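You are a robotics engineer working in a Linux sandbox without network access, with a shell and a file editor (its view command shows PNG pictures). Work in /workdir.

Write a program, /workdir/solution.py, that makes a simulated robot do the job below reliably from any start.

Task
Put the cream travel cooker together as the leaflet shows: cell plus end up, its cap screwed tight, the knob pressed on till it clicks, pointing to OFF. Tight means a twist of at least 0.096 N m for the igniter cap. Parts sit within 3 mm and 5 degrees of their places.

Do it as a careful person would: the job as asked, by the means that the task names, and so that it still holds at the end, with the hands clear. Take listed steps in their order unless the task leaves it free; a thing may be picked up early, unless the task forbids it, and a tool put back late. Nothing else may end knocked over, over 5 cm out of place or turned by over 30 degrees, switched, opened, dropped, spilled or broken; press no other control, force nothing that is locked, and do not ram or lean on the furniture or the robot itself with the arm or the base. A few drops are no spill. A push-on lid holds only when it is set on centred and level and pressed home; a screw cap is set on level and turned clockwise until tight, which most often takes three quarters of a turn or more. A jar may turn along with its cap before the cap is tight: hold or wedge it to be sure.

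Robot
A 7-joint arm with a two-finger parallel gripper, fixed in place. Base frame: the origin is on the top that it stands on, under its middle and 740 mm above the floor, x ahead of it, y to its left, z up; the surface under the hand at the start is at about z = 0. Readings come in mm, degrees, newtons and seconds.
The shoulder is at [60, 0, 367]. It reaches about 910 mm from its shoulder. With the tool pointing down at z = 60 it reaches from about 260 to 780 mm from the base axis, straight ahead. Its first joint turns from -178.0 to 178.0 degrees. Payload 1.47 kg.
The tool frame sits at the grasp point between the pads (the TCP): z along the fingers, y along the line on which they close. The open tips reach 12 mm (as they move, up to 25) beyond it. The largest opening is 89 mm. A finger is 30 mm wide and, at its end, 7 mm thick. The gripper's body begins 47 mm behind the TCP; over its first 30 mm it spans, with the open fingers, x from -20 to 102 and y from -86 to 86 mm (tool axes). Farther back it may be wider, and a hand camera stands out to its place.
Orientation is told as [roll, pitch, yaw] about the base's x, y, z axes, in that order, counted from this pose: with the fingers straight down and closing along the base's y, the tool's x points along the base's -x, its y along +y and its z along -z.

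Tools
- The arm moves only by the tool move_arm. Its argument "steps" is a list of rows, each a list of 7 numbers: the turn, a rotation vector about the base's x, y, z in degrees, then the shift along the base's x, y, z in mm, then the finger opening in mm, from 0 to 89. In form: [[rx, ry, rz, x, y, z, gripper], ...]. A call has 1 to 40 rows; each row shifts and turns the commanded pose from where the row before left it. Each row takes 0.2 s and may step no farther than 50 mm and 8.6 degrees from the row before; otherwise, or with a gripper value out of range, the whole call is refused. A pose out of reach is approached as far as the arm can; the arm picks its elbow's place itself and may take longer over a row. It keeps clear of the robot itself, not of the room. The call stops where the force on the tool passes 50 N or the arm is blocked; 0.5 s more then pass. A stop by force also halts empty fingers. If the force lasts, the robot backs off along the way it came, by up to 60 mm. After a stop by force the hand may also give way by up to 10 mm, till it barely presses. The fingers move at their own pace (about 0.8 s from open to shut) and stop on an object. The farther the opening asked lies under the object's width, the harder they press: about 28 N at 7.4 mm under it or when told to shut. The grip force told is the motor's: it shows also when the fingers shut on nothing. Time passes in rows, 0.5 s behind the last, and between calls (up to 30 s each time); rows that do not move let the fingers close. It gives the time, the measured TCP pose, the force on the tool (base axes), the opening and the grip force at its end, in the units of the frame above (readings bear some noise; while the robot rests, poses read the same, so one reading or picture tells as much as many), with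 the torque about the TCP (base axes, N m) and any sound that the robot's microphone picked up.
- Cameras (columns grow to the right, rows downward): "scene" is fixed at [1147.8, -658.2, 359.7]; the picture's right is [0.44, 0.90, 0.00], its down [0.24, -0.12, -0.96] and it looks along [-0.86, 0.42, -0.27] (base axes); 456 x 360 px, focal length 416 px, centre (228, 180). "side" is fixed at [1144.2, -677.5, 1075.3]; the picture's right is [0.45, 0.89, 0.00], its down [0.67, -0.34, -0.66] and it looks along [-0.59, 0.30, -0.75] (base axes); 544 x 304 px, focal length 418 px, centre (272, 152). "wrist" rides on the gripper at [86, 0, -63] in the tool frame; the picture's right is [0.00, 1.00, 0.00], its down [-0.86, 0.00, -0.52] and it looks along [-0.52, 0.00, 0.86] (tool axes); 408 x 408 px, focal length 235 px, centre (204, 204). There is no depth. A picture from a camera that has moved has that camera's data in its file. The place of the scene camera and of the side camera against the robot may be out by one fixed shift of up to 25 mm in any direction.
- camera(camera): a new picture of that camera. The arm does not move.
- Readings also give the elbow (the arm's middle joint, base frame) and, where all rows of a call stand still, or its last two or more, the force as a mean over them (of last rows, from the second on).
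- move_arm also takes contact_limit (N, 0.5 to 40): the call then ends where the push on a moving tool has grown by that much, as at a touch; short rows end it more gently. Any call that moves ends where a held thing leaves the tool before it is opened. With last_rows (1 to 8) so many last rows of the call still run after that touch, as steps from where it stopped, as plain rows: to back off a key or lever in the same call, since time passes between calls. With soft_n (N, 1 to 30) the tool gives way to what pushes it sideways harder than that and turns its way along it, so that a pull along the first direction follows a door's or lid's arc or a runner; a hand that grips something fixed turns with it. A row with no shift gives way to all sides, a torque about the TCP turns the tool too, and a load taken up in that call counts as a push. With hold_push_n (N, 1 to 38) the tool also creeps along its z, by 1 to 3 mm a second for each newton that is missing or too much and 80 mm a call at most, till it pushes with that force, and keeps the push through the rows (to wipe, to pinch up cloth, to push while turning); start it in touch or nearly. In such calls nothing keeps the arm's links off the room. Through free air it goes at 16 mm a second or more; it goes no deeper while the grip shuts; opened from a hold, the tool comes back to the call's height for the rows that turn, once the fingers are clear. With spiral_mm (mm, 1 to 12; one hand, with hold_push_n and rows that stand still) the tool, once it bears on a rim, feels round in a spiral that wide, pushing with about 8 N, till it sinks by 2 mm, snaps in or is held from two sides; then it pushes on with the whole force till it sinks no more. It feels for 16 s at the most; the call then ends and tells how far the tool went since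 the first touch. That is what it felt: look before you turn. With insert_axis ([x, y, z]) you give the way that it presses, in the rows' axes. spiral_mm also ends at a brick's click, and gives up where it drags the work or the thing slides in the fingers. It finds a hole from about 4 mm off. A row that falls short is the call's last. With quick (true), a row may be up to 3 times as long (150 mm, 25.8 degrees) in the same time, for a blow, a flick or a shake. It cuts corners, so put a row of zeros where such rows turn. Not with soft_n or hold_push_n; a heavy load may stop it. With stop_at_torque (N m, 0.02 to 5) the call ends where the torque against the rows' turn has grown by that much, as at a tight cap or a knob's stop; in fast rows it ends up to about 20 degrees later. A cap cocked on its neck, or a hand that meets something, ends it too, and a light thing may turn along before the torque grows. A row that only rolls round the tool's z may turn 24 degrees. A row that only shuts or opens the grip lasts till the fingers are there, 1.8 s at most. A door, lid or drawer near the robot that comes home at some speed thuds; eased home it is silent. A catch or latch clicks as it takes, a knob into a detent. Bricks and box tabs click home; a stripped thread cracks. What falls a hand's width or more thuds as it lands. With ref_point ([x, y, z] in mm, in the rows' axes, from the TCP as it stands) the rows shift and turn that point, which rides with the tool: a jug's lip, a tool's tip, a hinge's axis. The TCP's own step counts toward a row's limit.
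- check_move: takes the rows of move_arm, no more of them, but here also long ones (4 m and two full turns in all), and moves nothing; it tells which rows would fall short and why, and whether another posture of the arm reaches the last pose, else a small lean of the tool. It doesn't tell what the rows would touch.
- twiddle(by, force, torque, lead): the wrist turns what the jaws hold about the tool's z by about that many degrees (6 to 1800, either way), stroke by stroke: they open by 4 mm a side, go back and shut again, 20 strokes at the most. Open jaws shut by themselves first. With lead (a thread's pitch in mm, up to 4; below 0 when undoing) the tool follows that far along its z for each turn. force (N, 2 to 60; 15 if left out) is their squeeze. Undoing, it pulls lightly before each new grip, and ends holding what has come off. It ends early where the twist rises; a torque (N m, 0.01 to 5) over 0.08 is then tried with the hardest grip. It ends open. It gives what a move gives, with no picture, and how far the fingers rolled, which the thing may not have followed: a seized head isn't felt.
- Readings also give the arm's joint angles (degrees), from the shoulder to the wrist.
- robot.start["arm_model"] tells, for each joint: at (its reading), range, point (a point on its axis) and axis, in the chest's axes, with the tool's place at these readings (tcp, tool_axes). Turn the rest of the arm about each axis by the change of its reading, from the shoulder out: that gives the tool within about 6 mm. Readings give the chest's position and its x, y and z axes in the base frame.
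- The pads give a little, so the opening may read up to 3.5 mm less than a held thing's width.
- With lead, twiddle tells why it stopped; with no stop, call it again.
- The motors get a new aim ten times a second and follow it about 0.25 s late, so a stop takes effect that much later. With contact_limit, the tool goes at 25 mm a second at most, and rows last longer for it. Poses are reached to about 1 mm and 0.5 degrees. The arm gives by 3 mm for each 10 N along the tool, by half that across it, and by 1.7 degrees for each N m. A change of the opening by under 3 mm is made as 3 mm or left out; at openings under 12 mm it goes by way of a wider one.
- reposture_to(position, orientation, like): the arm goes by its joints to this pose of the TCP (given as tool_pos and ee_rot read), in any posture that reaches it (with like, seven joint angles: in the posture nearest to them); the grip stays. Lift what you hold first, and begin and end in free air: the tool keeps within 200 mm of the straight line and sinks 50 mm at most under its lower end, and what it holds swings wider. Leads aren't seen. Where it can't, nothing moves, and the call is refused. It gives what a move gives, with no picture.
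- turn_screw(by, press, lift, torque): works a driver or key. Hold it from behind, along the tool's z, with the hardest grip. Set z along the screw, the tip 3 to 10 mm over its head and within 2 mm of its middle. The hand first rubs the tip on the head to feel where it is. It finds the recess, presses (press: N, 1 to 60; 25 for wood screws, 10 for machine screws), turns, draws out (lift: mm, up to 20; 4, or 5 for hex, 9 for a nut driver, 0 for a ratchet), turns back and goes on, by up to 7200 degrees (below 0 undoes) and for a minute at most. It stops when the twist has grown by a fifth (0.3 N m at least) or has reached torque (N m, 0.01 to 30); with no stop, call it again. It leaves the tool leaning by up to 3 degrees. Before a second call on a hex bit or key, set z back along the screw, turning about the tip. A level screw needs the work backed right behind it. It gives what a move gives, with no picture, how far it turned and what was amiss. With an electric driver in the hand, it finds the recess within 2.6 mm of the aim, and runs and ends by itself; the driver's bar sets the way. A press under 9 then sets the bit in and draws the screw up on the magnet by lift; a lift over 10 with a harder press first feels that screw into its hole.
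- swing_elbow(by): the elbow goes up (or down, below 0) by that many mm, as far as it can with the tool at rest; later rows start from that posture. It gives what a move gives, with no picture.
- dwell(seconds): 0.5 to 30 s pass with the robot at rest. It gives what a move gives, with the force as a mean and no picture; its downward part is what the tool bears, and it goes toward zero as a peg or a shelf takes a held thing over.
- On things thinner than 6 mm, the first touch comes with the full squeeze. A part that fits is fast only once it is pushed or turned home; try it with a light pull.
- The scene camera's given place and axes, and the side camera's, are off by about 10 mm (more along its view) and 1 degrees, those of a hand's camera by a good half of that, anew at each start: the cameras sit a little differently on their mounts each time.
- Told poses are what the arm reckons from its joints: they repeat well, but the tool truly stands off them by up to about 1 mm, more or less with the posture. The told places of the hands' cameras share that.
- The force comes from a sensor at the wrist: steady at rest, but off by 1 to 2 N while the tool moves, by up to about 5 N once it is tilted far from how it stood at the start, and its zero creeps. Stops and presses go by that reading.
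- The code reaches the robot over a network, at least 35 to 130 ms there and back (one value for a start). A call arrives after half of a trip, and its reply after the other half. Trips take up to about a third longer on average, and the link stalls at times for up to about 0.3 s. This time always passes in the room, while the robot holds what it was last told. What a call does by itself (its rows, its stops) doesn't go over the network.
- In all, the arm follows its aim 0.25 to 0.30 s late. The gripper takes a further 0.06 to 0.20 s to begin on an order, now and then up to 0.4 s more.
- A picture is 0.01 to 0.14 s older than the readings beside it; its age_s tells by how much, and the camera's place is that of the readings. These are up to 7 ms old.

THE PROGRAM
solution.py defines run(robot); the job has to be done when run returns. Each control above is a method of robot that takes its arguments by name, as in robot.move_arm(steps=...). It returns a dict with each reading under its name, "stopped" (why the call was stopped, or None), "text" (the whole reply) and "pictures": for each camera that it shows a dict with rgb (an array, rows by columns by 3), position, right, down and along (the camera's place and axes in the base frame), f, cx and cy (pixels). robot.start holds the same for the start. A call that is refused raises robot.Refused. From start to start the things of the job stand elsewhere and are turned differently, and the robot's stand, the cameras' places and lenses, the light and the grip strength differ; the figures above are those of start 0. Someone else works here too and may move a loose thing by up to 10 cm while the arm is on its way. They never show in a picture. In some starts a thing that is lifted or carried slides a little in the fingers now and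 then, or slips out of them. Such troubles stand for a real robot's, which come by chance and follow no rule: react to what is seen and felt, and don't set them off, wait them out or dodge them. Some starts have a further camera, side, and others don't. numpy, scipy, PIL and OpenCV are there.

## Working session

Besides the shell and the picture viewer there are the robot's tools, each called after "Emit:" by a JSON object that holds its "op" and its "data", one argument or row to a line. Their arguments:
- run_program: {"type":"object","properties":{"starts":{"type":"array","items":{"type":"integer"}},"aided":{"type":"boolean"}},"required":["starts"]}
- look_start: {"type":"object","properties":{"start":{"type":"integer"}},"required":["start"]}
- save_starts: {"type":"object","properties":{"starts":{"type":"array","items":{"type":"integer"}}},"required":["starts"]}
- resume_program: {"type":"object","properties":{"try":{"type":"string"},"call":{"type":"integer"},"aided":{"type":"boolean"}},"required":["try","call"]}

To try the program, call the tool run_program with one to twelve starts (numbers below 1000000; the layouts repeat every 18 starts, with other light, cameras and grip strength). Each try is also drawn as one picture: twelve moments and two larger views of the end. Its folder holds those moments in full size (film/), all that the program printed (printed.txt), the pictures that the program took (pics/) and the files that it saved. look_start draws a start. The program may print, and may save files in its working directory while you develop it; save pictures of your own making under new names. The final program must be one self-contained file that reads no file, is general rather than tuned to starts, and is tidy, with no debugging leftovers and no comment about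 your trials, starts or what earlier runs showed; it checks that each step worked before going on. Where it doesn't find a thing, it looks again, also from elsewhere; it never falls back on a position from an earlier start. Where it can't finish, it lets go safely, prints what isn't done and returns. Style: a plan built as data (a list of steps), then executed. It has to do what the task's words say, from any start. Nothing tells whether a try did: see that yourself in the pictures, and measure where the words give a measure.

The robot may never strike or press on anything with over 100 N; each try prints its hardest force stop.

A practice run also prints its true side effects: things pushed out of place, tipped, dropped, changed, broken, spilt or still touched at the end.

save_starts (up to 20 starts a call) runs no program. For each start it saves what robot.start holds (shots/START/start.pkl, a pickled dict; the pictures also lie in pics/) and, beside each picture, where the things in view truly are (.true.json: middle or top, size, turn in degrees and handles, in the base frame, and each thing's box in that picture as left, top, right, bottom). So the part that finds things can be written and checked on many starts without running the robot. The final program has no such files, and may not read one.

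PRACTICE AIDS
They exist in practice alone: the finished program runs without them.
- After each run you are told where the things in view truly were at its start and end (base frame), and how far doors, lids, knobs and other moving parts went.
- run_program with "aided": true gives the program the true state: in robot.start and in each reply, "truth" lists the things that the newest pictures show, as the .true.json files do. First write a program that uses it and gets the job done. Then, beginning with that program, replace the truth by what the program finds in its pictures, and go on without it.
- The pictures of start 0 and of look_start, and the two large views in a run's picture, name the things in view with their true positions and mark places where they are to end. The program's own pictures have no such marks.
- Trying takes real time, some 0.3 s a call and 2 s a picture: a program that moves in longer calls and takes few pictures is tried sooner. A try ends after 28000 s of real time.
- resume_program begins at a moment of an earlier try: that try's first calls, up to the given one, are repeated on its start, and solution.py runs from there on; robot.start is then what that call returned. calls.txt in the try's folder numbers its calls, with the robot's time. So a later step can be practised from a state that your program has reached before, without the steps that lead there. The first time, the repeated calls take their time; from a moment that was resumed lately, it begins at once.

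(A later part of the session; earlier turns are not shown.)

```bash
cd /workdir && ls dev && wc -l dev/p*.py && cat dev/p6_job.py
```

```text
build.sh
cal10.npy
debug.py
dims.py
drops.py
final.sh
gather.py
judge.py
lib0.py
mont.py
off.py
p1_geom.py
p2_shapes.py
p3_vision.py
p4_arm.py
p5_parts.py
p6_job.py
rough.py
scan.py
x1.py
  247 dev/p1_geom.py
   87 dev/p2_shapes.py
  361 dev/p3_vision.py
  211 dev/p4_arm.py
  155 dev/p5_parts.py
  614 dev/p6_job.py
 1675 total
# ---------------------------------------------------------------- getting about and finding things

GLIMPSED, SEEN, UNMOVED, CLEARLY_SEEN = 0.2, 0.3, 0.36, 0.4
STEADY = (0.4, 0.4, FIXED, FIXED, FIXED, 0.15)
STANDING = (9, 9, 0.3, FIXED, FIXED, 5)
SEATED = (1, 1, 3, 3, 3, 3)
IN_HAND = (1, 0.3, 3, 0.5, 5, 1)
CAMERA = (86, 0, -63)
ROLLS = (0, -80, 80)
ROUGH_GAINS = ((1, 1, 1), (1, 1.08, 1.16), (1.14, 1.07, 1))
CALIBRATION_POSES = ((70, 290, 0), (0, 150, -45), (0, 150, -135), (0, 150, 45), (0, 150, 135), (-70, 290, 90))


class Scout:
    """Takes the hand camera about, and keeps the bench up to date with what it shows."""

    def __init__(self, robot):
        self.robot, self.arm, self.mount, self.bench = robot, Arm(robot), Mount(), Bench()
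        self.held = None                # the part between the fingers
        self.hold = None                # its pose in the tool's frame
        self.balked = []                # tool poses from which a part could not be seen or got at
        self.unmoved = UNMOVED          # the likeness that shows the cooker to be where it was

    def look(self, mount=None):
        near = [(fingers(round(self.arm.gap)), self.arm.pose)]
        return View(self.robot.camera(camera="wrist")["pictures"]["wrist"], mount or self.mount, near)

    def has_room(self, tool):
        """Whether the hand and its load keep well clear of everything at a pose."""
        body = np.vstack([PALM_POINTS, finger_points(round(max(self.arm.gap, self.arm.opening)))])
        if self.held:
            body = np.vstack([body, carry(self.hold, self.held.shape.cloud[::3])])
        return self.bench.clearances(carry(tool, body)).min() > 20

    def travel(self, target):
        """Goes to a pose, as high as it takes to pass over everything on the way."""
        arm, start = self.arm, self.arm.aim
        for height in np.arange(min(start[2, 3], target[2, 3]), 700, 15):
            ends = [arm.within_reach(shift(z=max(height - pose[2, 3], 0)) @ pose) for pose in (start, target)]
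            if height > 400 or all(map(self.has_room, arm.path(*ends, 25, 15))):
                break
        if height > start[2, 3] + 1:
            arm.move(ends[0], 20)
        arm.move(ends[1])
        arm.square_elbow()
        arm.move(target)

    def overhead(self, azimuth):
        """The pose from which the camera looks straight down from high up."""
        pose = tool_pose((0, 0, 0), azimuth + 180, 31)
        eye = self.arm.shoulder * [1, 1, 0] + 480 * heading(azimuth) + 600 * UP
        return put(pose, eye - carry(pose, CAMERA))

    def views_of(self, point, rolls):
        """Looks at a point from a forearm's length above it, with each roll of the wrist that there is room for."""
        azimuth = self.arm.azimuth(point)
        for roll in rolls:
            options = []
            for swing, height in product(range(-50, 51, 10), (235, 305)):
                upright = tool_pose(40 * heading(azimuth + roll) + height * UP, azimuth + 180 + roll)
                tool = shift(*point) @ turn(*swing * heading(azimuth + 90)) @ upright
                cost = abs(swing) / 5 + height / 8 + self.arm.strain(tool) + self.bench.crowding(tool, OPEN)
                if cost < np.inf and self.has_room(tool):
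                    options.append((cost, tool))
            if options:
                self.travel(min(options, key=itemgetter(0))[1])
                yield self.look()

    def view_of(self, point):
        for view in self.views_of(point, ROLLS):
            return view
        raise Trouble("there is no room for the hand to look from")

    def find_cooker(self):
        """Finds the cooker from high up, then calibrates the camera's mount on it."""
        arm = self.arm
        ahead = arm.azimuth(self.robot.start["tool_pos"])
        arm.move(shift(z=420 - arm.pose[2, 3]) @ arm.pose)
        arm.reposture(self.overhead(ahead))
        for aside in (0, -25, -50, -75, -100, 25, 50, 75, 100):
            arm.move(self.overhead(ahead + aside))
            found = [(*spot_cooker(self.look(mount)), mount) for mount in map(Mount, ROUGH_GAINS)]
            cooker, likeness, self.mount = max(found, key=itemgetter(1))
            note("cooker", cooker, likeness, *[entry[1] for entry in found])
            if likeness > SEEN:
                break
        else:
            raise Trouble("the cooker is nowhere to be seen")
        middle, views = carry(cooker, COOKER.middle * [1, 1, 0]), []
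        azimuth = arm.azimuth(middle)
        for out, height, roll in CALIBRATION_POSES:
            arm.move(tool_pose(middle + out * heading(azimuth) + height * UP, azimuth + 180 + roll))
            arm.square_elbow()
            views.append(self.look())
        cooker = calibrate(views, self.mount, cooker)
        note("cooker", cooker, *[view.likeness(COOKER, cooker) for view in views])
        note("mount", self.mount.offset)
        if min(view.likeness(COOKER, cooker) for view in views) < CLEARLY_SEEN:
            raise Trouble("the views of the cooker do not agree")
        self.bench.cooker, self.mount.gains = cooker, white_balance(views, cooker)
        note("gains", None, *self.mount.gains)

    def survey(self):
        """Finds the leaflet and the large parts from high up, then the small ones beside the bowl."""
        bench, views = self.bench, []
        for aside in (40, 0, -40):
            self.travel(self.overhead(self.arm.azimuth(place(bench.cooker)) + aside))
            views.append(self.look())

        def in_views(shape, level, yaws, pixels_apart):
            poses, others = [], bench.things(STAND)
            for view in views:
                start = shift(*place(view.camera)[:2], level)
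                offsets = grid((380, 380, 0), pixels_apart * view.pixel_size(place(start)))
                poses += search([view], shape, spun(start, yaws), offsets, others)
            return best_fit(views, shape, poses, FLAT, others, reaches=(6, 4, 3, 2, 2))

        bench.loose, bench.scenery = {}, {STAND: np.eye(4)}
        leaflet, likeness = in_views(LEAFLET, 0, range(0, 360, 6), 4.5)
        note("leaflet", leaflet, likeness)
        if likeness > 0.25:
            bench.scenery[LEAFLET_BULK] = leaflet
        for part, yaws in ((PAN_TRIVET, range(0, 90, 5)), (SPILL_BOWL, [0])):
            self.accept(part, *in_views(part.shape, TRAY_FLOOR, yaws, 2), least=0.2)
        self.locate(SPILL_BOWL)
        self.survey_tray(place(bench.loose.get(SPILL_BOWL, bench.cooker)))

    def survey_tray(self, bowl):
        bench, view = self.bench, self.view_of(bowl)
        bench.tray = shift(*bowl[:2])
        for part in (GAS_BURNER, FLAME_CROWN, IGNITER_CELL, GAS_KNOB, IGNITER_CAP):
            shape, level = (CELL_IN_HOLDER, HOLDER_FLOOR) if part is IGNITER_CELL else (part.shape, 0)
            self.accept(part, *spot(view, shape, [shift(*bowl[:2], TRAY_FLOOR + level)], 220, bench.things()))
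            if shape is CELL_IN_HOLDER and part in bench.loose:
                bench.scenery[HOLDER] = bench.loose[part]
        tray, likeness = spot(view, TRAY, spun(bench.tray, range(0, 90, 3)), 100, bench.things())
        note("tray", tray, likeness)
        if likeness > 0.2:
            bench.tray = bench.scenery[TRAY_RIM] = tray

    def accept(self, part, pose, likeness, least=SEEN):
        note(part.name, pose, likeness)
        if likeness > least:
            self.bench.record(part, pose)
        else:
            self.bench.lose(part, place(pose if likeness else self.bench.cooker))

    def examine(self, part, point):
        """Looks at a place from three sides; gives the likeliest pose of a part there, and its likeness."""
        views = list(self.views_of(point * [1, 1, 0], ROLLS[::-1]))[::-1]
        if len(views) < 2:
            return shift(*point), 0.0
        for other, at in list(self.bench.loose.items()):  # what falls may push its neighbours aside
            if views[0].shows(carry(at, other.shape.cloud), ()).all():
                self.follow(other, views[0])
        pose, likeness = self.on_seat(part, views)
        if likeness < CLEARLY_SEEN:
            ways = attitudes(60, range(0, 90, 15)) if part is PAN_TRIVET else attitudes(180, [0])
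            pose, likeness = spot_fallen(views, part.shape, ways, point, self.bench.things())
            pose = settle_spin(part, views[0], pose, turn(z=bearing(pose[:3, 2])) @ turn(y=tilt_of(pose)))
        note(part.name, pose, likeness, "tilt", tilt_of(pose), *[view.likeness(part.shape, pose, self.bench.things()) for view in views])
        return pose, likeness

    def locate(self, part):
        """Looks for a lost part where it was last, then on all sides of the cooker."""
        bench, found = self.bench, []
        if part not in bench.lost:
            return
        self.arm.opening, last, middle = OPEN, bench.lost[part], carry(bench.cooker, COOKER.middle)
        sides = [middle + 170 * heading(yaw_of(bench.cooker) + side) for side in range(0, 360, 90)]
        for point in sorted([last, *sides], key=lambda side: length(side - last)):
            pose, likeness = self.examine(part, point)
            if likeness > GLIMPSED and length((place(pose) - point)[:2]) > 70 and length(place(pose) - middle) < 520:
                pose, likeness = self.examine(part, place(pose))
            found.append((pose, likeness))
            if likeness > CLEARLY_SEEN:
                break
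        pose, likeness = max(found, key=itemgetter(1))
        if likeness < SEEN:
            raise Trouble(f"the {part.name} is nowhere to be seen")
        bench.record(part, pose)

    def follow(self, part, view):
        """Finds a loose part anew, where it was or around there; tells whether it was seen."""
        bench = self.bench
        before, shape = bench.loose[part], bench.guise(part)
        seen, likeness = spot(view, shape, part.spins(before, 6), 8, bench.things(shape))
        note(part.name, seen, likeness)
        if likeness < CLEARLY_SEEN:
            elsewhere = spot(view, shape, part.spins(before, 45), 130, bench.things(shape))
            note(part.name, *elsewhere)
            if elsewhere[1] > max(CLEARLY_SEEN, likeness + 0.08):
                seen, likeness = elsewhere
        if likeness > SEEN:
            bench.loose[part] = settle_spin(part, view, seen, before)
            if shape is CELL_IN_HOLDER:
                bench.scenery[HOLDER] = seen
        return likeness > SEEN

    def sight(self, part, view, leeway):
        """Makes sure that a loose part is still there, and has not moved by more than the leeway."""
        before = place(self.bench.loose[part])
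        if not self.follow(part, view):
            self.bench.lose(part, before)
            self.balked.append(self.arm.pose)
            raise Trouble(f"the {part.name} is not where it was")
        if length(place(self.bench.loose[part]) - before) > leeway:
            raise Trouble(f"the {part.name} has moved")

    def sight_cooker(self, view, close_up=False):
        """Refines the cooker's pose; if it has been moved, finds it anew and has the step begin again."""
        bench = self.bench
        seen, likeness = best_fit([view], COOKER, [bench.cooker], STEADY, self.load() + bench.things(COOKER))
        note("cooker", seen, likeness)
        if likeness > self.unmoved - 0.12 * close_up:
            bench.cooker = seen
            return
        for view in self.views_of(carry(bench.cooker, COOKER.middle), ROLLS):
            view.near += self.load()
            seen, anew = spot(view, COOKER, spun(bench.cooker, range(-48, 49, 3)), 140)
            note("cooker", seen, anew)
            if anew > SEEN:
                if length(carry(seen, (*TUBE, DECK)) - carry(bench.cooker, (*TUBE, DECK))) < 2:
                    self.unmoved = likeness - 0.05
                bench.cooker = seen
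                break
        raise Trouble("the cooker had to be found anew")

    def on_seat(self, part, views):
        """The pose of a part that is taken to be on its seat, and how well the views bear it out."""
        due = self.bench.cooker @ shift(*part.seat)
        starts = [shift(z=rise) @ pose for rise, pose in product((0, 2, 4, 7), part.spins(due, 3))]
        seen, likeness = best_fit(views, part.shape, starts, SEATED, self.bench.things(part.shape))
        seen = settle_spin(part, views[0], seen, due)
        note("seated", inverse(due) @ seen, likeness)
        return seen, likeness

    def track(self, view):
        """Follows the held part as it slides or swings between the pads."""
        tool, part = self.arm.pose, self.held
        if self.dropped():
            raise Trouble(f"the {part.name} has left the fingers")
        pads, before = tool @ shift(z=fingertip(part.width) - 6), tool @ self.hold
        swung = [pads @ turn(y=swing) @ inverse(pads) @ before for swing in range(-24, 25, 3)]
        offsets = grid((5, 0, 10), 1.25) @ tool[:3, :3].T - 6 * UP
        others, best = self.bench.things(), 0.15
        for starts, good_enough in (([before], 1), (search([view], part.shape, [before], offsets, others), 0.6),
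                                    (search([view], part.shape, swung, offsets, others), 0.48)):
            seen, likeness = best_fit([view], part.shape, starts, IN_HAND, others, frame=pads)
            if best < min(good_enough, likeness - 0.1):
                self.hold, best = inverse(tool) @ settle_spin(part, view, seen, before), likeness
        note("hold", self.hold, best)
        note(part.name, tool @ self.hold)

    def load(self):
        return [(self.held.shape, self.arm.pose @ self.hold)] if self.held else []

    def dropped(self):
        return self.held is not None and self.arm.gap < self.held.width - 3.5


# ---------------------------------------------------------------- handling

class Job(Scout):
    """The actions of the plan. Each one checks its outcome, and does nothing if it is not needed."""

    def __init__(self, robot):
        super().__init__(robot)
        self.origin = None  # the pose from which the held part was taken
        self.goal = None    # the pose at which it is to be set down, in the cooker's frame
        self.offers = 0     # how often it has been brought to its seat

    def misgivings(self, tool):
        """The cost of coming at a part much as the hand has done in vain."""
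        return sum(8 * ramp(length(turn_between(tool, other)), 40, 0) for other in self.balked)

    def ways_to_seat(self, part, _pose):
        """Cost, grip and goals for each way to bring a part that stands to its seat."""
        goals = spun(self.bench.cooker @ shift(*part.seat), np.arange(0, 360, part.period or 15))
< truncated lines 308-311 >
...stand(self, part, pose, clearings=()):
        """The same from its side onto its foot, where it lies or in a clearing."""
        spots = [(6, place(pose) - place(part.shape.grounded(pose)))] + [(0, at) for at in clearings]
        return ways_to_tip(part, pose, 0, [(cost, spun(shift(*at), range(0, 360, 20))) for cost, at in spots])

    def ways_to_right(self, part, pose):
        """These, and the ways to lay it in a clearing first so that it is easy to stand up from there."""
        lying, clearings = part.shape.grounded(turn(y=90)), self.bench.clearings(part)
        frames = [frame for at in clearings for frame in spun(shift(*at), range(0, 360, 30))]
        costs = [self.easiest(part, frame @ lying, self.ways_to_stand)[0] for frame in frames]
        sites = [(9 + min(cost, min(costs) + 20), [frame]) for cost, frame in zip(costs, frames)]
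        return self.ways_to_stand(part, pose, clearings) + ways_to_tip(part, pose, 90, sites)

    def easiest(self, part, pose, ways):
        """Cost, grip and goal of the way that is least awkward for arm and hand."""
        arm, bench, shape = self.arm, self.bench, self.bench.guise(part)

        def strain(tool):
            return arm.strain(tool, tool @ shift(z=-95), shift(z=70) @ tool)

        best = (np.inf, None, None)
        ways = [(cost + strain(pose @ grip), grip, goals) for cost, grip, goals in ways(part, pose)]
        for cost, grip, goals in sorted(ways, key=itemgetter(0)):
            if cost >= best[0]:
                break
            grasp = pose @ grip
            cost += self.misgivings(grasp) + bench.crowding(grasp @ shift(z=-50), OPEN, shape)
            cost += max(bench.crowding(grasp, part.width + play, shape) for play in (0, PLAY))
            ends = [(cost + strain(goal @ grip), goal) for goal in goals if cost < best[0]]
            for total, goal in sorted(ends, key=itemgetter(0)):
                if total < best[0]:
                    total += bench.crowding(goal @ grip, part.width + 10, shape, spare=21 if part.ledge else 14)
                if total < best[0]:
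                    best = total, grip, goal
        return best

    def take(self, part, ways):
        """Closes in on a loose part, looking again at each stage, then grips and lifts it."""
        arm, bench, views = self.arm, self.bench, []
        shape, arm.opening = bench.guise(part), OPEN
        for back, leeway in ((95, 30), (50, 3)):
            before = bench.loose[part]
            cost, grip, goal = self.easiest(part, before, ways)
            if cost == np.inf:
                self.balked.append(arm.pose)
                raise Trouble(f"the hand cannot get at the {part.name}")
            note("grasp", before @ grip, cost, arm.roll(before @ grip), slant_of(before @ grip), slant_of(goal @ grip), tilt_of(goal))
            self.travel(before @ grip @ shift(z=-back))
            views.append(self.look())
            self.sight(part, views[-1], leeway)
        pose = settle_spin(part, views[1], fit(views, shape, bench.loose[part], STANDING), before)
        arm.grip(part.width + PLAY)
        self.reach_in(part, pose @ grip, 11 if tilt_of(pose) > TOPPLED else 3)
        self.sight(part, self.look(), 2.5)
        arm.grip(0)
        if not -3.5 < arm.gap - part.width < 7.5:
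            bench.lose(part, place(pose))
            raise Trouble(f"the fingers did not close on the {part.name}")
        view = self.look()
        pose = settle_spin(part, view, fit([view], shape, bench.loose.pop(part), FLAT), pose)
        self.held, self.hold = part, inverse(arm.pose) @ pose
        self.origin, self.goal, self.offers = pose, inverse(bench.cooker) @ goal, 0
        note("hold", self.hold)
        note(part.name, pose)
        if arm.touches(shift(z=35) @ arm.aim, 5, 9):
            if not self.dropped():
                self.held, bench.loose[part] = None, pose
            raise Trouble(f"the {part.name} did not come up with the hand")
        arm.sounds.clear()
        self.track(self.look())

    def reach_in(self, part, grasp, leeway):
        """Slides the open fingers in; they may be held up by what lies under the part, within a leeway."""
        arm = self.arm
        if not arm.touches(grasp, 3, 5):
            return
        if length(place(arm.pose) - place(grasp)) > leeway:
            self.balked.append(grasp)
            self.bench.lose(part, place(grasp))
            raise Trouble(f"the fingers met something on their way around the {part.name}")
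        arm.move(shift(z=2 + fingertip(arm.gap - PLAY) - fingertip(arm.gap)) @ arm.pose)

    def over_goal(self, rise):
        return shift(z=rise) @ self.bench.cooker @ self.goal @ inverse(self.hold)

    def let_go(self, part):
        """Opens the fingers a little and draws them back."""
        arm, self.held = self.arm, None
        arm.grip(max(arm.gap, part.width) + 12)
        arm.move(arm.pose @ shift(z=-55), 10)
        arm.grip(OPEN)

    def set_down(self, part):
        """Lowers the held part until it bears on what is under its goal, and leaves it there."""
        arm = self.arm
        self.travel(self.over_goal(30))
        self.track(self.look())
        arm.move(self.over_goal(20), 10)
        arm.touches(self.over_goal(-6), 1.5, 3)
        self.bench.lose(part, carry(arm.pose @ self.hold, part.shape.middle))
        self.let_go(part)

    def put_back(self, part):
        self.goal = inverse(self.bench.cooker) @ self.origin
        self.set_down(part)

    def start_over(self, part):
        """Puts back a part that keeps missing its seat, so that it is taken anew."""
        if self.held is part and self.offers >= 3:
            self.put_back(part)

    def draw_out(self, part):
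        """Sets the shut fingertips on a small part that they could not get around, and draws it into the open."""
        arm, bench = self.arm, self.bench
        if len(self.balked) < 2 or part not in bench.loose or not part.waist or bench.guise(part) is not part.shape:
            return
        cloud = carry(bench.loose[part], part.shape.cloud)
        top = cloud[cloud[:, 2] > cloud[:, 2].max() - 2].mean(0)

        def room(pull):
            return sum(bench.clearances(cloud + share * pull, part.shape).min() for share in (0.3, 1))

        if cloud[:, 2].min() > 15 or room(0) > 40:
            return
        pull = max((30 * heading(way) for way in range(0, 360, 15)), key=room)
        tools = [tool_pose(top, yaw, lean) @ shift(z=-fingertip(0)) for yaw, lean in product(range(0, 360, 15), LEANS)]
        cost, tool = min(((slant_of(tool) / 3 + arm.strain(tool) + bench.crowding(tool, 0, part.shape), tool)
                          for tool in tools), key=itemgetter(0))
        note("draw", tool, cost, *pull)
        if cost < np.inf:
            self.balked.clear()
            arm.grip(0)
            self.travel(shift(z=35) @ tool)
            arm.touches(shift(z=-5) @ tool, 1.5, 4)
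            arm.touches(shift(*pull) @ arm.pose, 3, 10)
            bench.lose(part, top + pull)
            arm.move(shift(z=60) @ arm.pose, 10)
            self.locate(part)

    def stand_up(self, part):
        """Sets a part that has toppled back on its foot, a quarter turn at a time."""
        for _ in range(6):
            if part not in self.bench.loose or not part.waist or tilt_of(self.bench.loose[part]) < TOPPLED:
                return
            self.take(part, self.ways_to_right)
            self.set_down(part)
            self.locate(part)
        raise Trouble(f"the {part.name} does not stay upright")

    def pick(self, part):
        if part in self.bench.loose:
            self.take(part, self.ways_to_seat)

    def seat(self, part):
        """Lines the held part up with its seat by sight, lowers it by touch and lets it go."""
        if self.held is not part:
            return
        arm, lead = self.arm, part.entry - part.seat[2]

        def lowered(rise):
            tool = self.over_goal(rise)
            return shift(z=max(part.ledge + 2 - carry(tool, finger_corners(part.width))[:, 2].min(), 0)) @ tool

        def proud():
            return (arm.pose - lowered(part.sinks))[2, 3]

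        self.offers += 1
        self.travel(self.over_goal(lead + 35))
        for rise in (8, 4):
            view = self.look()
            self.track(view)
            self.sight_cooker(view)
            if arm.touches(self.over_goal(lead + rise), 5, 6):
                raise Trouble(f"the {part.name} met something over its seat")
        arm.touches(lowered(-4), 1.5, 3)
        note("proud", arm.pose @ self.hold, proud())
        if proud() > 1.5 and part.waist and not self.dropped():
            arm.feel_in()
            note("proud", arm.pose @ self.hold, proud())
        self.sight_cooker(self.look(), close_up=True)
        if proud() > 4.5 or self.dropped():
            raise Trouble(f"the {part.name} did not go into its seat")
        self.bench.seated[part] = shift(z=part.sinks) @ self.goal
        self.let_go(part)

    def straddle(self, part):
        """Sets the open fingers around a part that sits on the cooker, and makes sure of how it sits."""
        arm, bench = self.arm, self.bench
        arm.opening = part.width + 14
        point = carry(bench.cooker, part.seat) + (part.sinks + 9.5) * UP
        options = (grip_at(part, point, arm.azimuth(point) + 180 + roll, lean)
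                   for roll, lean in product((30, 70, 110), LEANS))
        grasp = inverse(bench.cooker) @ min(options, key=lambda tool: (
            slant_of(tool) + arm.strain(tool) + self.misgivings(tool) + bench.crowding(tool, arm.opening, part.shape)))
        self.travel(bench.cooker @ grasp @ shift(z=-50))
        self.sight_cooker(self.look())
        self.reach_in(part, bench.cooker @ grasp, 3)
        view = self.look()
        self.sight_cooker(view, close_up=True)
        self.accept(part, *self.on_seat(part, [view]))
        if part not in bench.seated:
            self.balked.append(arm.pose)
            raise Trouble(f"the {part.name} does not sit level on its seat")

    def screw(self, part):
        """Turns the cap clockwise until it resists with twice the twist that counts as tight."""
        self.straddle(part)
        stopped = None
        for _ in range(2):
            stopped = stopped or self.arm.call("twiddle", by=900, force=20, torque=0.2, lead=2)["stopped"]
        self.arm.take_stock()
        self.let_go(part)
        if "torque asked" not in str(stopped):
            raise Trouble(f"the {part.name} did not get tight")

    def point_to_off(self, part):
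        """Turns the gripped knob on its stem if its pointer is off the mark."""
        seen, likeness = self.on_seat(part, [self.look()])
        twist = part.twist(inverse(self.bench.cooker) @ seen)
        if likeness > SEEN and abs(twist) > 1.2:
            self.arm.move(nudged(self.arm.aim, place(seen), np.r_[0, 0, 0, 0, 0, -twist]))

    def press(self, part):
        """Pushes the knob down, a little harder each time, until it clicks."""
        arm, bench = self.arm, self.bench
        self.straddle(part)
        arm.grip(0)
        self.point_to_off(part)
        for _ in range(40):
            if not arm.heard("snap", "click") and arm.force[2] < 44:
                arm.nudge(np.r_[np.clip(arm.force[:2] / 6, -1.5, 1.5), -1.5])
        arm.ease()
        self.point_to_off(part)
        self.let_go(part)
        if not arm.heard("snap", "click"):
            bench.loose[part] = bench.cooker @ bench.seated.pop(part)
            raise Trouble(f"the {part.name} did not click")

    def inspect(self, part):
        """Makes sure that a part is home; in doubt, looks from other sides too."""
        bench, view = self.bench, self.look()

        def home():
            return part in bench.seated and part.is_home(bench.seated[part])

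        self.sight_cooker(view)
        self.accept(part, *self.on_seat(part, [view]))
        if not home():
            bench.lose(part, carry(bench.cooker, part.seat))
            self.locate(part)
        if not home():
            raise Trouble(f"the {part.name} does not sit as it should")

    def stand_clear(self):
        self.sight_cooker(self.view_of(carry(self.bench.cooker, COOKER.middle)))

    def recover(self):
        """Frees the hand after a trouble, so that the step can begin anew."""
        arm = self.arm
        arm.wait()
        arm.ease()
        if self.dropped():
            self.bench.lose(self.held, carry(arm.pose @ self.hold, self.held.shape.middle))
            self.held = None
        if not self.held and arm.opening == 0:
            arm.grip(arm.gap + 14)
        arm.touches(arm.within_reach(shift(z=40) @ arm.pose), 5, 12)

    def give_up(self):
        """Puts back what is held and leaves the hand open above the table."""
        if self.held:
            with suppress(Trouble):
                self.put_back(self.held)
        if self.held:
            self.arm.touches(shift(z=-self.arm.pose[2, 3]) @ self.arm.pose, 5, 4)
            self.let_go(self.held)
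        self.recover()


# ---------------------------------------------------------------- the plan

@dataclass(frozen=True)
class Step:
    title: str
    actions: tuple
    arguments: tuple = ()


BRING = (Job.start_over, Job.locate, Job.draw_out, Job.stand_up, Job.pick, Job.seat)
ATTEMPTS = 9
PLAN = [
    Step("find the cooker", (Job.find_cooker,)),
    Step("find the parts", (Job.survey,)),
    Step("set the spill bowl into the well", (*BRING, Job.inspect), (SPILL_BOWL,)),
    Step("set the burner on the jet", (*BRING, Job.inspect), (GAS_BURNER,)),
    Step("set the flame crown on top", (*BRING, Job.inspect), (FLAME_CROWN,)),
    Step("set the trivet on the deck", (*BRING, Job.inspect), (PAN_TRIVET,)),
    Step("put the cell in, plus end up", (*BRING, Job.inspect), (IGNITER_CELL,)),
    Step("screw the cap on tight", (*BRING, Job.screw, Job.inspect), (IGNITER_CAP,)),
    Step("press the knob on, pointing to OFF", (*BRING, Job.press, Job.inspect), (GAS_KNOB,)),
    Step("take the hand away", (Job.stand_clear,)),
]


def carry_out(job, step):
    """Tries a step until it works; returns None, or the last trouble."""
    problem = None
    job.balked, job.unmoved = [], UNMOVED
    for _ in range(ATTEMPTS):
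        try:
            for action in step.actions:
                note("== " + step.title, None, action.__name__)
                action(job, *step.arguments)
            return None
        except Trouble as trouble:
            note("TROUBLE", None, str(trouble))
            print(f"{step.title}: {trouble}")
            problem = trouble
        with suppress(Trouble):
            job.recover()
    return problem


def run(robot):
    job = Job(robot)
    for index, step in enumerate(PLAN):
        if carry_out(job, step):
            with suppress(Trouble):
                job.give_up()
            print("Not done:", "; ".join(left.title for left in PLAN[index:]))
            return
    print("The cooker is put together.")
```

```bash
cd /workdir && cat dev/p4_arm.py && cat dev/p1_geom.py
```

```text
# ---------------------------------------------------------------- the arm

UPPER_ARM, FOREARM = 298.0, 351.0
WRIST_BACK, WRIST_ASIDE = 247.0, 76.0
WRIST_RANGE = (160.0, 632.0)
ROLL_RANGE, MOST_SLANT, MOST_RECLINE = 160.0, 63.0, 40.0
STILL = np.zeros(6)


class Trouble(Exception):
    """A step did not go as it should."""


def tool_pose(point, yaw, lean=0.0):
    """Fingers down; a lean above zero tips them toward the camera's side."""
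    return shift(*point) @ turn(z=yaw) @ turn(y=lean) @ DOWN


def slant_of(pose):
    """The angle by which the fingers are off pointing down."""
    return 180 - tilt_of(pose)


def swing_of(pose):
    """The rotation vector that takes fingers pointing down to those of the pose."""
    axis = np.cross(-UP, pose[:3, 2])
    return axis / max(length(axis), 1e-9) * np.degrees(np.arctan2(length(axis), -pose[2, 2]))


class Arm:
    """Moves the tool to poses, and keeps the latest readings."""

    def __init__(self, robot):
        self.robot = robot
        self.reading = robot.start
        self.opening = OPEN
        self.sounds = []
        self.aim, self.free_moves = self.pose, 0
        self.shoulder = np.add(robot.start["chest position"], robot.start["arm_model"]["point"][0])

    @property
    def pose(self):
        pose = shift(*self.reading["tool_pos"])
        pose[:3, :3] = Rotation.from_euler("xyz", self.reading["ee_rot"], degrees=True).as_matrix()
        return pose @ DOWN

    @property
    def gap(self):
        return self.reading["finger_gap"]

    @property
    def force(self):
        return np.array(self.reading.get("mean force", self.reading["ft_force"]))

    def azimuth(self, point):
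        return bearing(point - self.shoulder)

    def plane(self, pose):
        """The azimuth of the upright plane in which the arm lies at a pose."""
        return self.azimuth(carry(pose, (0, 0, -WRIST_BACK)))

    def roll(self, pose):
        """The wrist's turn at a pose; it is zero with the camera on the far side of the hand."""
        upright = turn(*-swing_of(pose)) @ pose
        return wrap(yaw_of(upright) - self.plane(pose))

    def heel(self, pose):
        """The angle by which the hand leans out of the arm's plane; much of it twists wrist and elbow."""
        return np.degrees(np.arcsin(abs(pose[:3, 2] @ heading(self.plane(pose) + 90))))

    def wrist(self, pose):
        """The way from the shoulder to the wrist, with the elbow up."""
        joint = carry(pose, (0, 0, -WRIST_BACK))
        outward = heading(self.azimuth(joint))
        outward -= pose[:3, 2] * (outward @ pose[:3, 2])
        return joint - WRIST_ASIDE * outward / length(outward) - self.shoulder

    def recline(self, pose):
        """The angle by which the upper arm leans back, into room that no camera shows."""
        wrist = self.wrist(pose)
        cosine = (UPPER_ARM ** 2 + wrist @ wrist - FOREARM ** 2) / (2 * UPPER_ARM * length(wrist))
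        return np.degrees(np.arcsin(wrist[2] / length(wrist)) - np.arcsin(np.clip(cosine, -1, 1)))

    def strain(self, pose, *beside):
        """How awkward a pose is for the arm, with others of the same attitude; infinite if out of reach."""
        roll, recline = self.roll(pose), self.recline(pose)
        stretches = [length(self.wrist(each)) for each in (pose, *beside)]
        spare = min(min(stretches) - WRIST_RANGE[0], WRIST_RANGE[1] - max(stretches))
        if spare < 0 or abs(roll) > ROLL_RANGE or slant_of(pose) > MOST_SLANT or recline > MOST_RECLINE:
            return np.inf
        return ((roll / 90) ** 2 + 4 * ramp(spare, 40, 0) + 6 * ramp(recline, 20, MOST_RECLINE)
                + 60 * ramp(self.heel(pose), 15, 65))

    def within_reach(self, pose):
        """The pose, brought nearer or farther on its level if it is too much for the arm."""
        outward = 5 * heading(self.azimuth(place(pose)))
        for _ in range(60):
            if length(self.wrist(pose)) > WRIST_RANGE[1]:
                pose = shift(*-outward) @ pose
            elif self.recline(pose) > MOST_RECLINE:
                pose = shift(*outward) @ pose
        return pose

    def heard(self, *words):
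        return any(word in sound for word in words for sound in self.sounds)

    def call(self, control, **arguments):
        try:
            self.reading = getattr(self.robot, control)(**arguments)
        except self.robot.Refused as refusal:
            raise Trouble(str(refusal)) from refusal
        self.sounds.append(str(self.reading.get("heard", "")))
        return self.reading

    def send(self, rows, **options):
        """Runs rows of turn and shift; returns why they were stopped, or None."""
        rows = [[float(value) for value in row] + [float(self.opening)] for row in rows]
        for first in range(0, len(rows), 40):
            if self.call("move_arm", steps=rows[first:first + 40], **options)["stopped"]:
                break
        return self.reading["stopped"]

    def _coordinates(self, pose):
        """Azimuth, radius, height, yaw and swing. The yaw counts on through the wrist's range."""
        offset = place(pose) - self.shoulder
        yaw = self.roll(pose) + self.plane(pose) + 180
        return np.r_[bearing(offset), length(offset[:2]), offset[2], yaw, swing_of(pose)]

    def path(self, start, target, pace=40.0, turn_pace=7.5):
        """Poses from start to target, on an arc around the shoulder."""
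        first, last = self._coordinates(start), self._coordinates(target)
        change = last - first
        way = length([np.radians(change[0]) * max(first[1], last[1]), change[1], change[2]])
        count = int(max(way / pace, length(change[3:]) / turn_pace)) + 1
        return [shift(*(self.shoulder + c[1] * heading(c[0]) + c[2] * UP)) @ turn(*c[4:]) @ turn(z=c[3]) @ DOWN
                for c in np.linspace(first, last, count + 1)]

    def take_stock(self):
        """After a touch, the pose that the motors aim at has to be learnt anew."""
        self.aim, self.free_moves = self.pose, 0

    def go(self, target, pace, **options):
        """Heads for a pose; returns why it was stopped, or None."""
        poses = self.path(self.aim, target, pace)
        rows = [np.r_[turn_between(a, b), place(b) - place(a)] for a, b in zip(poses, poses[1:])]
        stopped = self.send(rows + [STILL] * 2, **options)
        miss = np.r_[place(self.pose) - place(target), turn_between(target, self.pose)]
        if stopped or length(miss[:3]) > 2.5:
            self.take_stock()
            return stopped or ("a pose was out of reach" if length(miss[:3]) > 20 else None)
        self.free_moves += 1
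        self.aim = nudged(target, place(target), miss / min(self.free_moves, 3))
        return None

    def move(self, target, pace=30.0):
        """Goes to a pose through free air."""
        stopped = self.go(target, pace)
        if stopped:
            raise Trouble(stopped)

    def touches(self, target, pace, limit):
        """Creeps toward a pose; tells whether something was met on the way."""
        return bool(self.go(target, pace, contact_limit=limit))

    def feel_in(self):
        """Bears down lightly and circles until the held thing sinks into its seat."""
        self.send([STILL] * 5, hold_push_n=6, spiral_mm=4, insert_axis=[0, 0, -1])
        self.ease()

    def nudge(self, step):
        self.send([np.r_[0, 0, 0, step], STILL, STILL])

    def ease(self):
        """Gives way to the force on the tool until the arm no longer strains."""
        for _ in range(15):
            if length(self.force) > 3:
                self.nudge(np.clip(self.force / 3, -4, 4))
        self.take_stock()

    def wait(self):
        self.send([STILL] * 3)

    def grip(self, opening):
        self.opening = float(np.clip(opening, 0, OPEN))
        self.wait()

    def reposture(self, target, bends=(-20, 110, 70)):
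        """Goes by the joints to a pose in free air, ending untwisted and with the elbow up."""
        angles = Rotation.from_matrix((target @ DOWN)[:3, :3]).as_euler("xyz", degrees=True)
        like = [self.plane(target), bends[0], 0, bends[1], 0, bends[2], -self.roll(target)]
        self.call("reposture_to", position=place(target).tolist(), orientation=angles.tolist(),
                  like=[float(angle) for angle in like])
        self.wait()
        self.take_stock()

    def square_elbow(self):
        """The elbow drifts aside as the arm moves; this brings it back on top, with the tool in place."""

        def far_aside():
            return abs((self.reading["elbow"] - self.shoulder) @ heading(self.plane(self.pose) + 90)) > 45

        for _ in range(4):
            if far_aside():
                self.call("swing_elbow", by=300)
                self.take_stock()
        joints = self.reading["joint angles"]
        if abs(joints[2]) > 15 and self.heel(self.aim) < 16 and not far_aside():
            with suppress(Trouble):
                self.reposture(self.aim, joints[1::2])


"""Puts the travel cooker together: bowl, burner, crown, trivet, cell, cap and knob.

Things are found by matching their shapes to pictures of the hand camera, whose mount is first
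calibrated on the cooker. Lengths are in mm and angles in degrees; a pose is a 4 x 4 matrix.
"""
from contextlib import suppress
from dataclasses import dataclass
from functools import cache, cached_property
from itertools import product
from operator import itemgetter

import cv2
import numpy as np
from scipy.spatial.transform import Rotation

# ---------------------------------------------------------------- poses

UP = np.array([0.0, 0.0, 1.0])


def shift(x=0.0, y=0.0, z=0.0):
    pose = np.eye(4)
    pose[:3, 3] = x, y, z
    return pose


def turn(x=0.0, y=0.0, z=0.0):
    """The pose that turns by a rotation vector."""
    pose = np.eye(4)
    pose[:3, :3] = cv2.Rodrigues(np.radians([x, y, z]).astype(float))[0]
    return pose


def inverse(pose):
    back = np.eye(4)
    back[:3, :3] = pose[:3, :3].T
    back[:3, 3] = -pose[:3, 3] @ pose[:3, :3]
    return back


def carry(pose, points):
    return np.asarray(points) @ pose[:3, :3].T + pose[:3, 3]


def place(pose):
    return pose[:3, 3].copy()


def put(pose, point):
    """The same attitude at another place."""
    return shift(*(point - place(pose))) @ pose


def turn_between(first, second):
    return Rotation.from_matrix(second[:3, :3] @ first[:3, :3].T).as_rotvec(degrees=True)


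def wrap(angle, period=360.0):
    return (angle + period / 2) % period - period / 2


def bearing(vector):
    return float(np.degrees(np.arctan2(vector[1], vector[0])))


def heading(angle):
    return np.array([np.cos(np.radians(angle)), np.sin(np.radians(angle)), 0.0])


def yaw_of(pose):
    return bearing(pose[:3, 0])


def tilt_of(pose):
    return float(np.degrees(np.arccos(np.clip(pose[2, 2], -1, 1))))


def length(vector):
    return float(np.linalg.norm(vector))


def spaced(size, step):
    """Evenly spread fractions of a stretch, about a step apart."""
    count = max(1, int(round(size / step)))
    return (np.arange(count) + 0.5) / count


def ramp(value, low, high):
    return np.clip((value - low) / (high - low), 0, 1)


# ---------------------------------------------------------------- solids

class Lathe:
    """A body of revolution. Its profile of (radius, height) runs outward, up and back in."""

    def __init__(self, profile, paint, at=(0, 0)):
        self.profile = np.array(profile, float)
        self.sides = list(zip(self.profile[:-1], self.profile[1:]))
        self.paint = paint
        self.at = np.array([at[0], at[1], 0.0])

    def _ring(self, radius, height, step):
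        round_trip = 2 * np.pi * radius
        angle = 2 * np.pi * spaced(round_trip, min(step, round_trip / 6))
        outward = np.stack([np.cos(angle), np.sin(angle), 0 * angle], 1)
        return self.at + radius * outward + height * UP, outward[:, [1, 0, 2]] * [-1, 1, 0]

    def edges(self, eye, step):
        """Points and directions along the rims, and along the contours that the eye sees."""
        found = [self._ring(r, z, step) for r, z in np.unique(self.profile, axis=0) if r > 0]
        eye = eye - self.at
        for (r0, z0), (r1, z1) in self.sides:
            if z1 - z0 < 2:
                continue
            cosine = (r0 + (r1 - r0) * (eye[2] - z0) / (z1 - z0)) / max(length(eye[:2]), 1e-6)
            for sign in (-1, 1) if abs(cosine) < 1 else ():
                outward = heading(bearing(eye) + sign * np.degrees(np.arccos(cosine)))
                run = (r1 - r0) * outward + (z1 - z0) * UP
                points = self.at + (r0 + 0.02) * outward + z0 * UP + np.outer(spaced(length(run), step), run)
                found.append((points, np.tile(run / length(run), (len(points), 1))))
        return found

    def skin(self, step):
        """Points spread over the surface."""
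        return np.vstack([self._ring(*(a + part * (b - a)), step)[0]
                          for a, b in self.sides for part in spaced(length(b - a), step)])

    def hides(self, points, eye):
        start, way = points - self.at, eye - points
        way = way / np.linalg.norm(way, axis=1, keepdims=True)
        hidden = np.zeros(len(points), bool)
        with np.errstate(divide="ignore", invalid="ignore"):
            for (r0, z0), (r1, z1) in self.sides:
                if z0 == z1:
                    far = (z0 - start[:, 2]) / way[:, 2]
                    radius = np.hypot(start[:, 0] + far * way[:, 0], start[:, 1] + far * way[:, 1])
                    hidden |= (far > 0.3) & (radius > min(r0, r1)) & (radius < max(r0, r1))
                    continue
                slope = (r1 - r0) / (z1 - z0)
                radius, growth = r0 + slope * (start[:, 2] - z0), slope * way[:, 2]
                a = way[:, 0] ** 2 + way[:, 1] ** 2 - growth ** 2
                b = start[:, 0] * way[:, 0] + start[:, 1] * way[:, 1] - radius * growth
                root = np.sqrt(b * b - a * (start[:, 0] ** 2 + start[:, 1] ** 2 - radius ** 2))
                for far in ((root - b) / a, (-root - b) / a):
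                    height = start[:, 2] + far * way[:, 2]
                    hidden |= (far > 0.3) & (height > min(z0, z1)) & (height < max(z0, z1))
        return hidden

    def distance(self, points):
        """How far the points are from the surface; below zero inside."""
        local = points - self.at
        radius, height = np.hypot(local[:, 0], local[:, 1]), local[:, 2]
        nearest, inside = np.full(len(points), np.inf), np.zeros(len(points), bool)
        for (r0, z0), (r1, z1) in self.sides:
            dr, dz = r1 - r0, z1 - z0
            part = np.clip(((radius - r0) * dr + (height - z0) * dz) / (dr * dr + dz * dz), 0, 1)
            nearest = np.minimum(nearest, np.hypot(radius - r0 - part * dr, height - z0 - part * dz))
            if dz:
                inside ^= ((height >= z0) != (height >= z1)) & (radius < r0 + dr * (height - z0) / dz)
        return np.where(inside, -nearest, nearest)


class Block:
    """A box of the given size around the origin of a pose."""

    def __init__(self, pose, size, paint):
        self.pose, self.back = pose, inverse(pose)
        self.half = np.array(size, float) / 2
        self.paint = paint

    def _ticks(self, axis, step):
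        return (2 * spaced(2 * self.half[axis], step) - 1) * self.half[axis]

    def edges(self, eye, step):
        """Points and directions along the edges that bound the box as the eye sees it."""
        eye, found = carry(self.back, eye), []
        for axis, first, second in product(range(3), (-1, 1), (-1, 1)):
            i, j = (axis + 1) % 3, (axis + 2) % 3
            if (first * eye[i] > self.half[i]) == (second * eye[j] > self.half[j]):
                continue
            points = np.outer(self._ticks(axis, step), np.eye(3)[axis])
            points[:, i], points[:, j] = first * self.half[i], second * self.half[j]
            found.append((carry(self.pose, points), np.tile(self.pose[:3, axis], (len(points), 1))))
        return found

    def skin(self, step):
        faces = [product(*[(-self.half[i], self.half[i]) if i == axis else self._ticks(i, step)
                           for i in range(3)]) for axis in range(3)]
        return carry(self.pose, [point for face in faces for point in face])

    def hides(self, points, eye):
        start = carry(self.back, points)
        way = carry(self.back, eye) - start + 1e-9
        low, high = (0.05 - self.half - start) / way, (self.half - 0.05 - start) / way
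        enter, leave = np.minimum(low, high).max(1), np.maximum(low, high).min(1)
        return (enter < leave) & (leave > 0) & (enter < 1)

    def distance(self, points):
        beyond = np.abs(carry(self.back, points)) - self.half
        return np.linalg.norm(np.maximum(beyond, 0), axis=1) + np.minimum(beyond.max(1), 0)


class Shape:
    """A thing's solids. The rough ones help to find it, but are not measured on."""

    def __init__(self, exact, rough=()):
        self.exact = list(exact)
        self.solids = self.exact + list(rough)
        self.cloud = np.vstack([solid.skin(6) for solid in self.solids])
        self.middle = (self.cloud.min(0) + self.cloud.max(0)) / 2
        self.radius = float(np.linalg.norm(self.cloud - self.middle, axis=1).max())

    def hides(self, points, eye):
        return np.any([solid.hides(points, eye) for solid in self.solids], axis=0)

    def distance(self, points):
        return np.min([solid.distance(points) for solid in self.solids], axis=0)

    def edges(self, eye, step, rough=False):
        found = [edge for solid in (self.solids if rough else self.exact) for edge in solid.edges(eye, step)]
        points, ways = (np.vstack(column) for column in zip(*found))
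        seen = ~self.hides(points, eye)
        return points[seen], ways[seen]

    def patches(self, eye):
        """The surface points that the eye sees, by their paint."""
        return {paint: points[~self.hides(points, eye)] for paint, points in self.samples.items()}

    def grounded(self, pose):
        """The same attitude, with the middle over the origin and the lowest point at height zero."""
        return shift(*-carry(pose, self.middle)[:2], -carry(pose, self.fine_cloud)[:, 2].min()) @ pose

    @cached_property
    def fine_cloud(self):
        return np.vstack([solid.skin(self.radius / 25) for solid in self.solids])

    @cached_property
    def samples(self):
        """A scatter of surface points for each paint."""
        found = {}
        for solid in self.solids:
            found.setdefault(solid.paint, []).append(solid.skin(self.radius / 20))
        return {paint: np.random.default_rng(0).permutation(np.vstack(points))[:120]
                for paint, points in found.items()}
```

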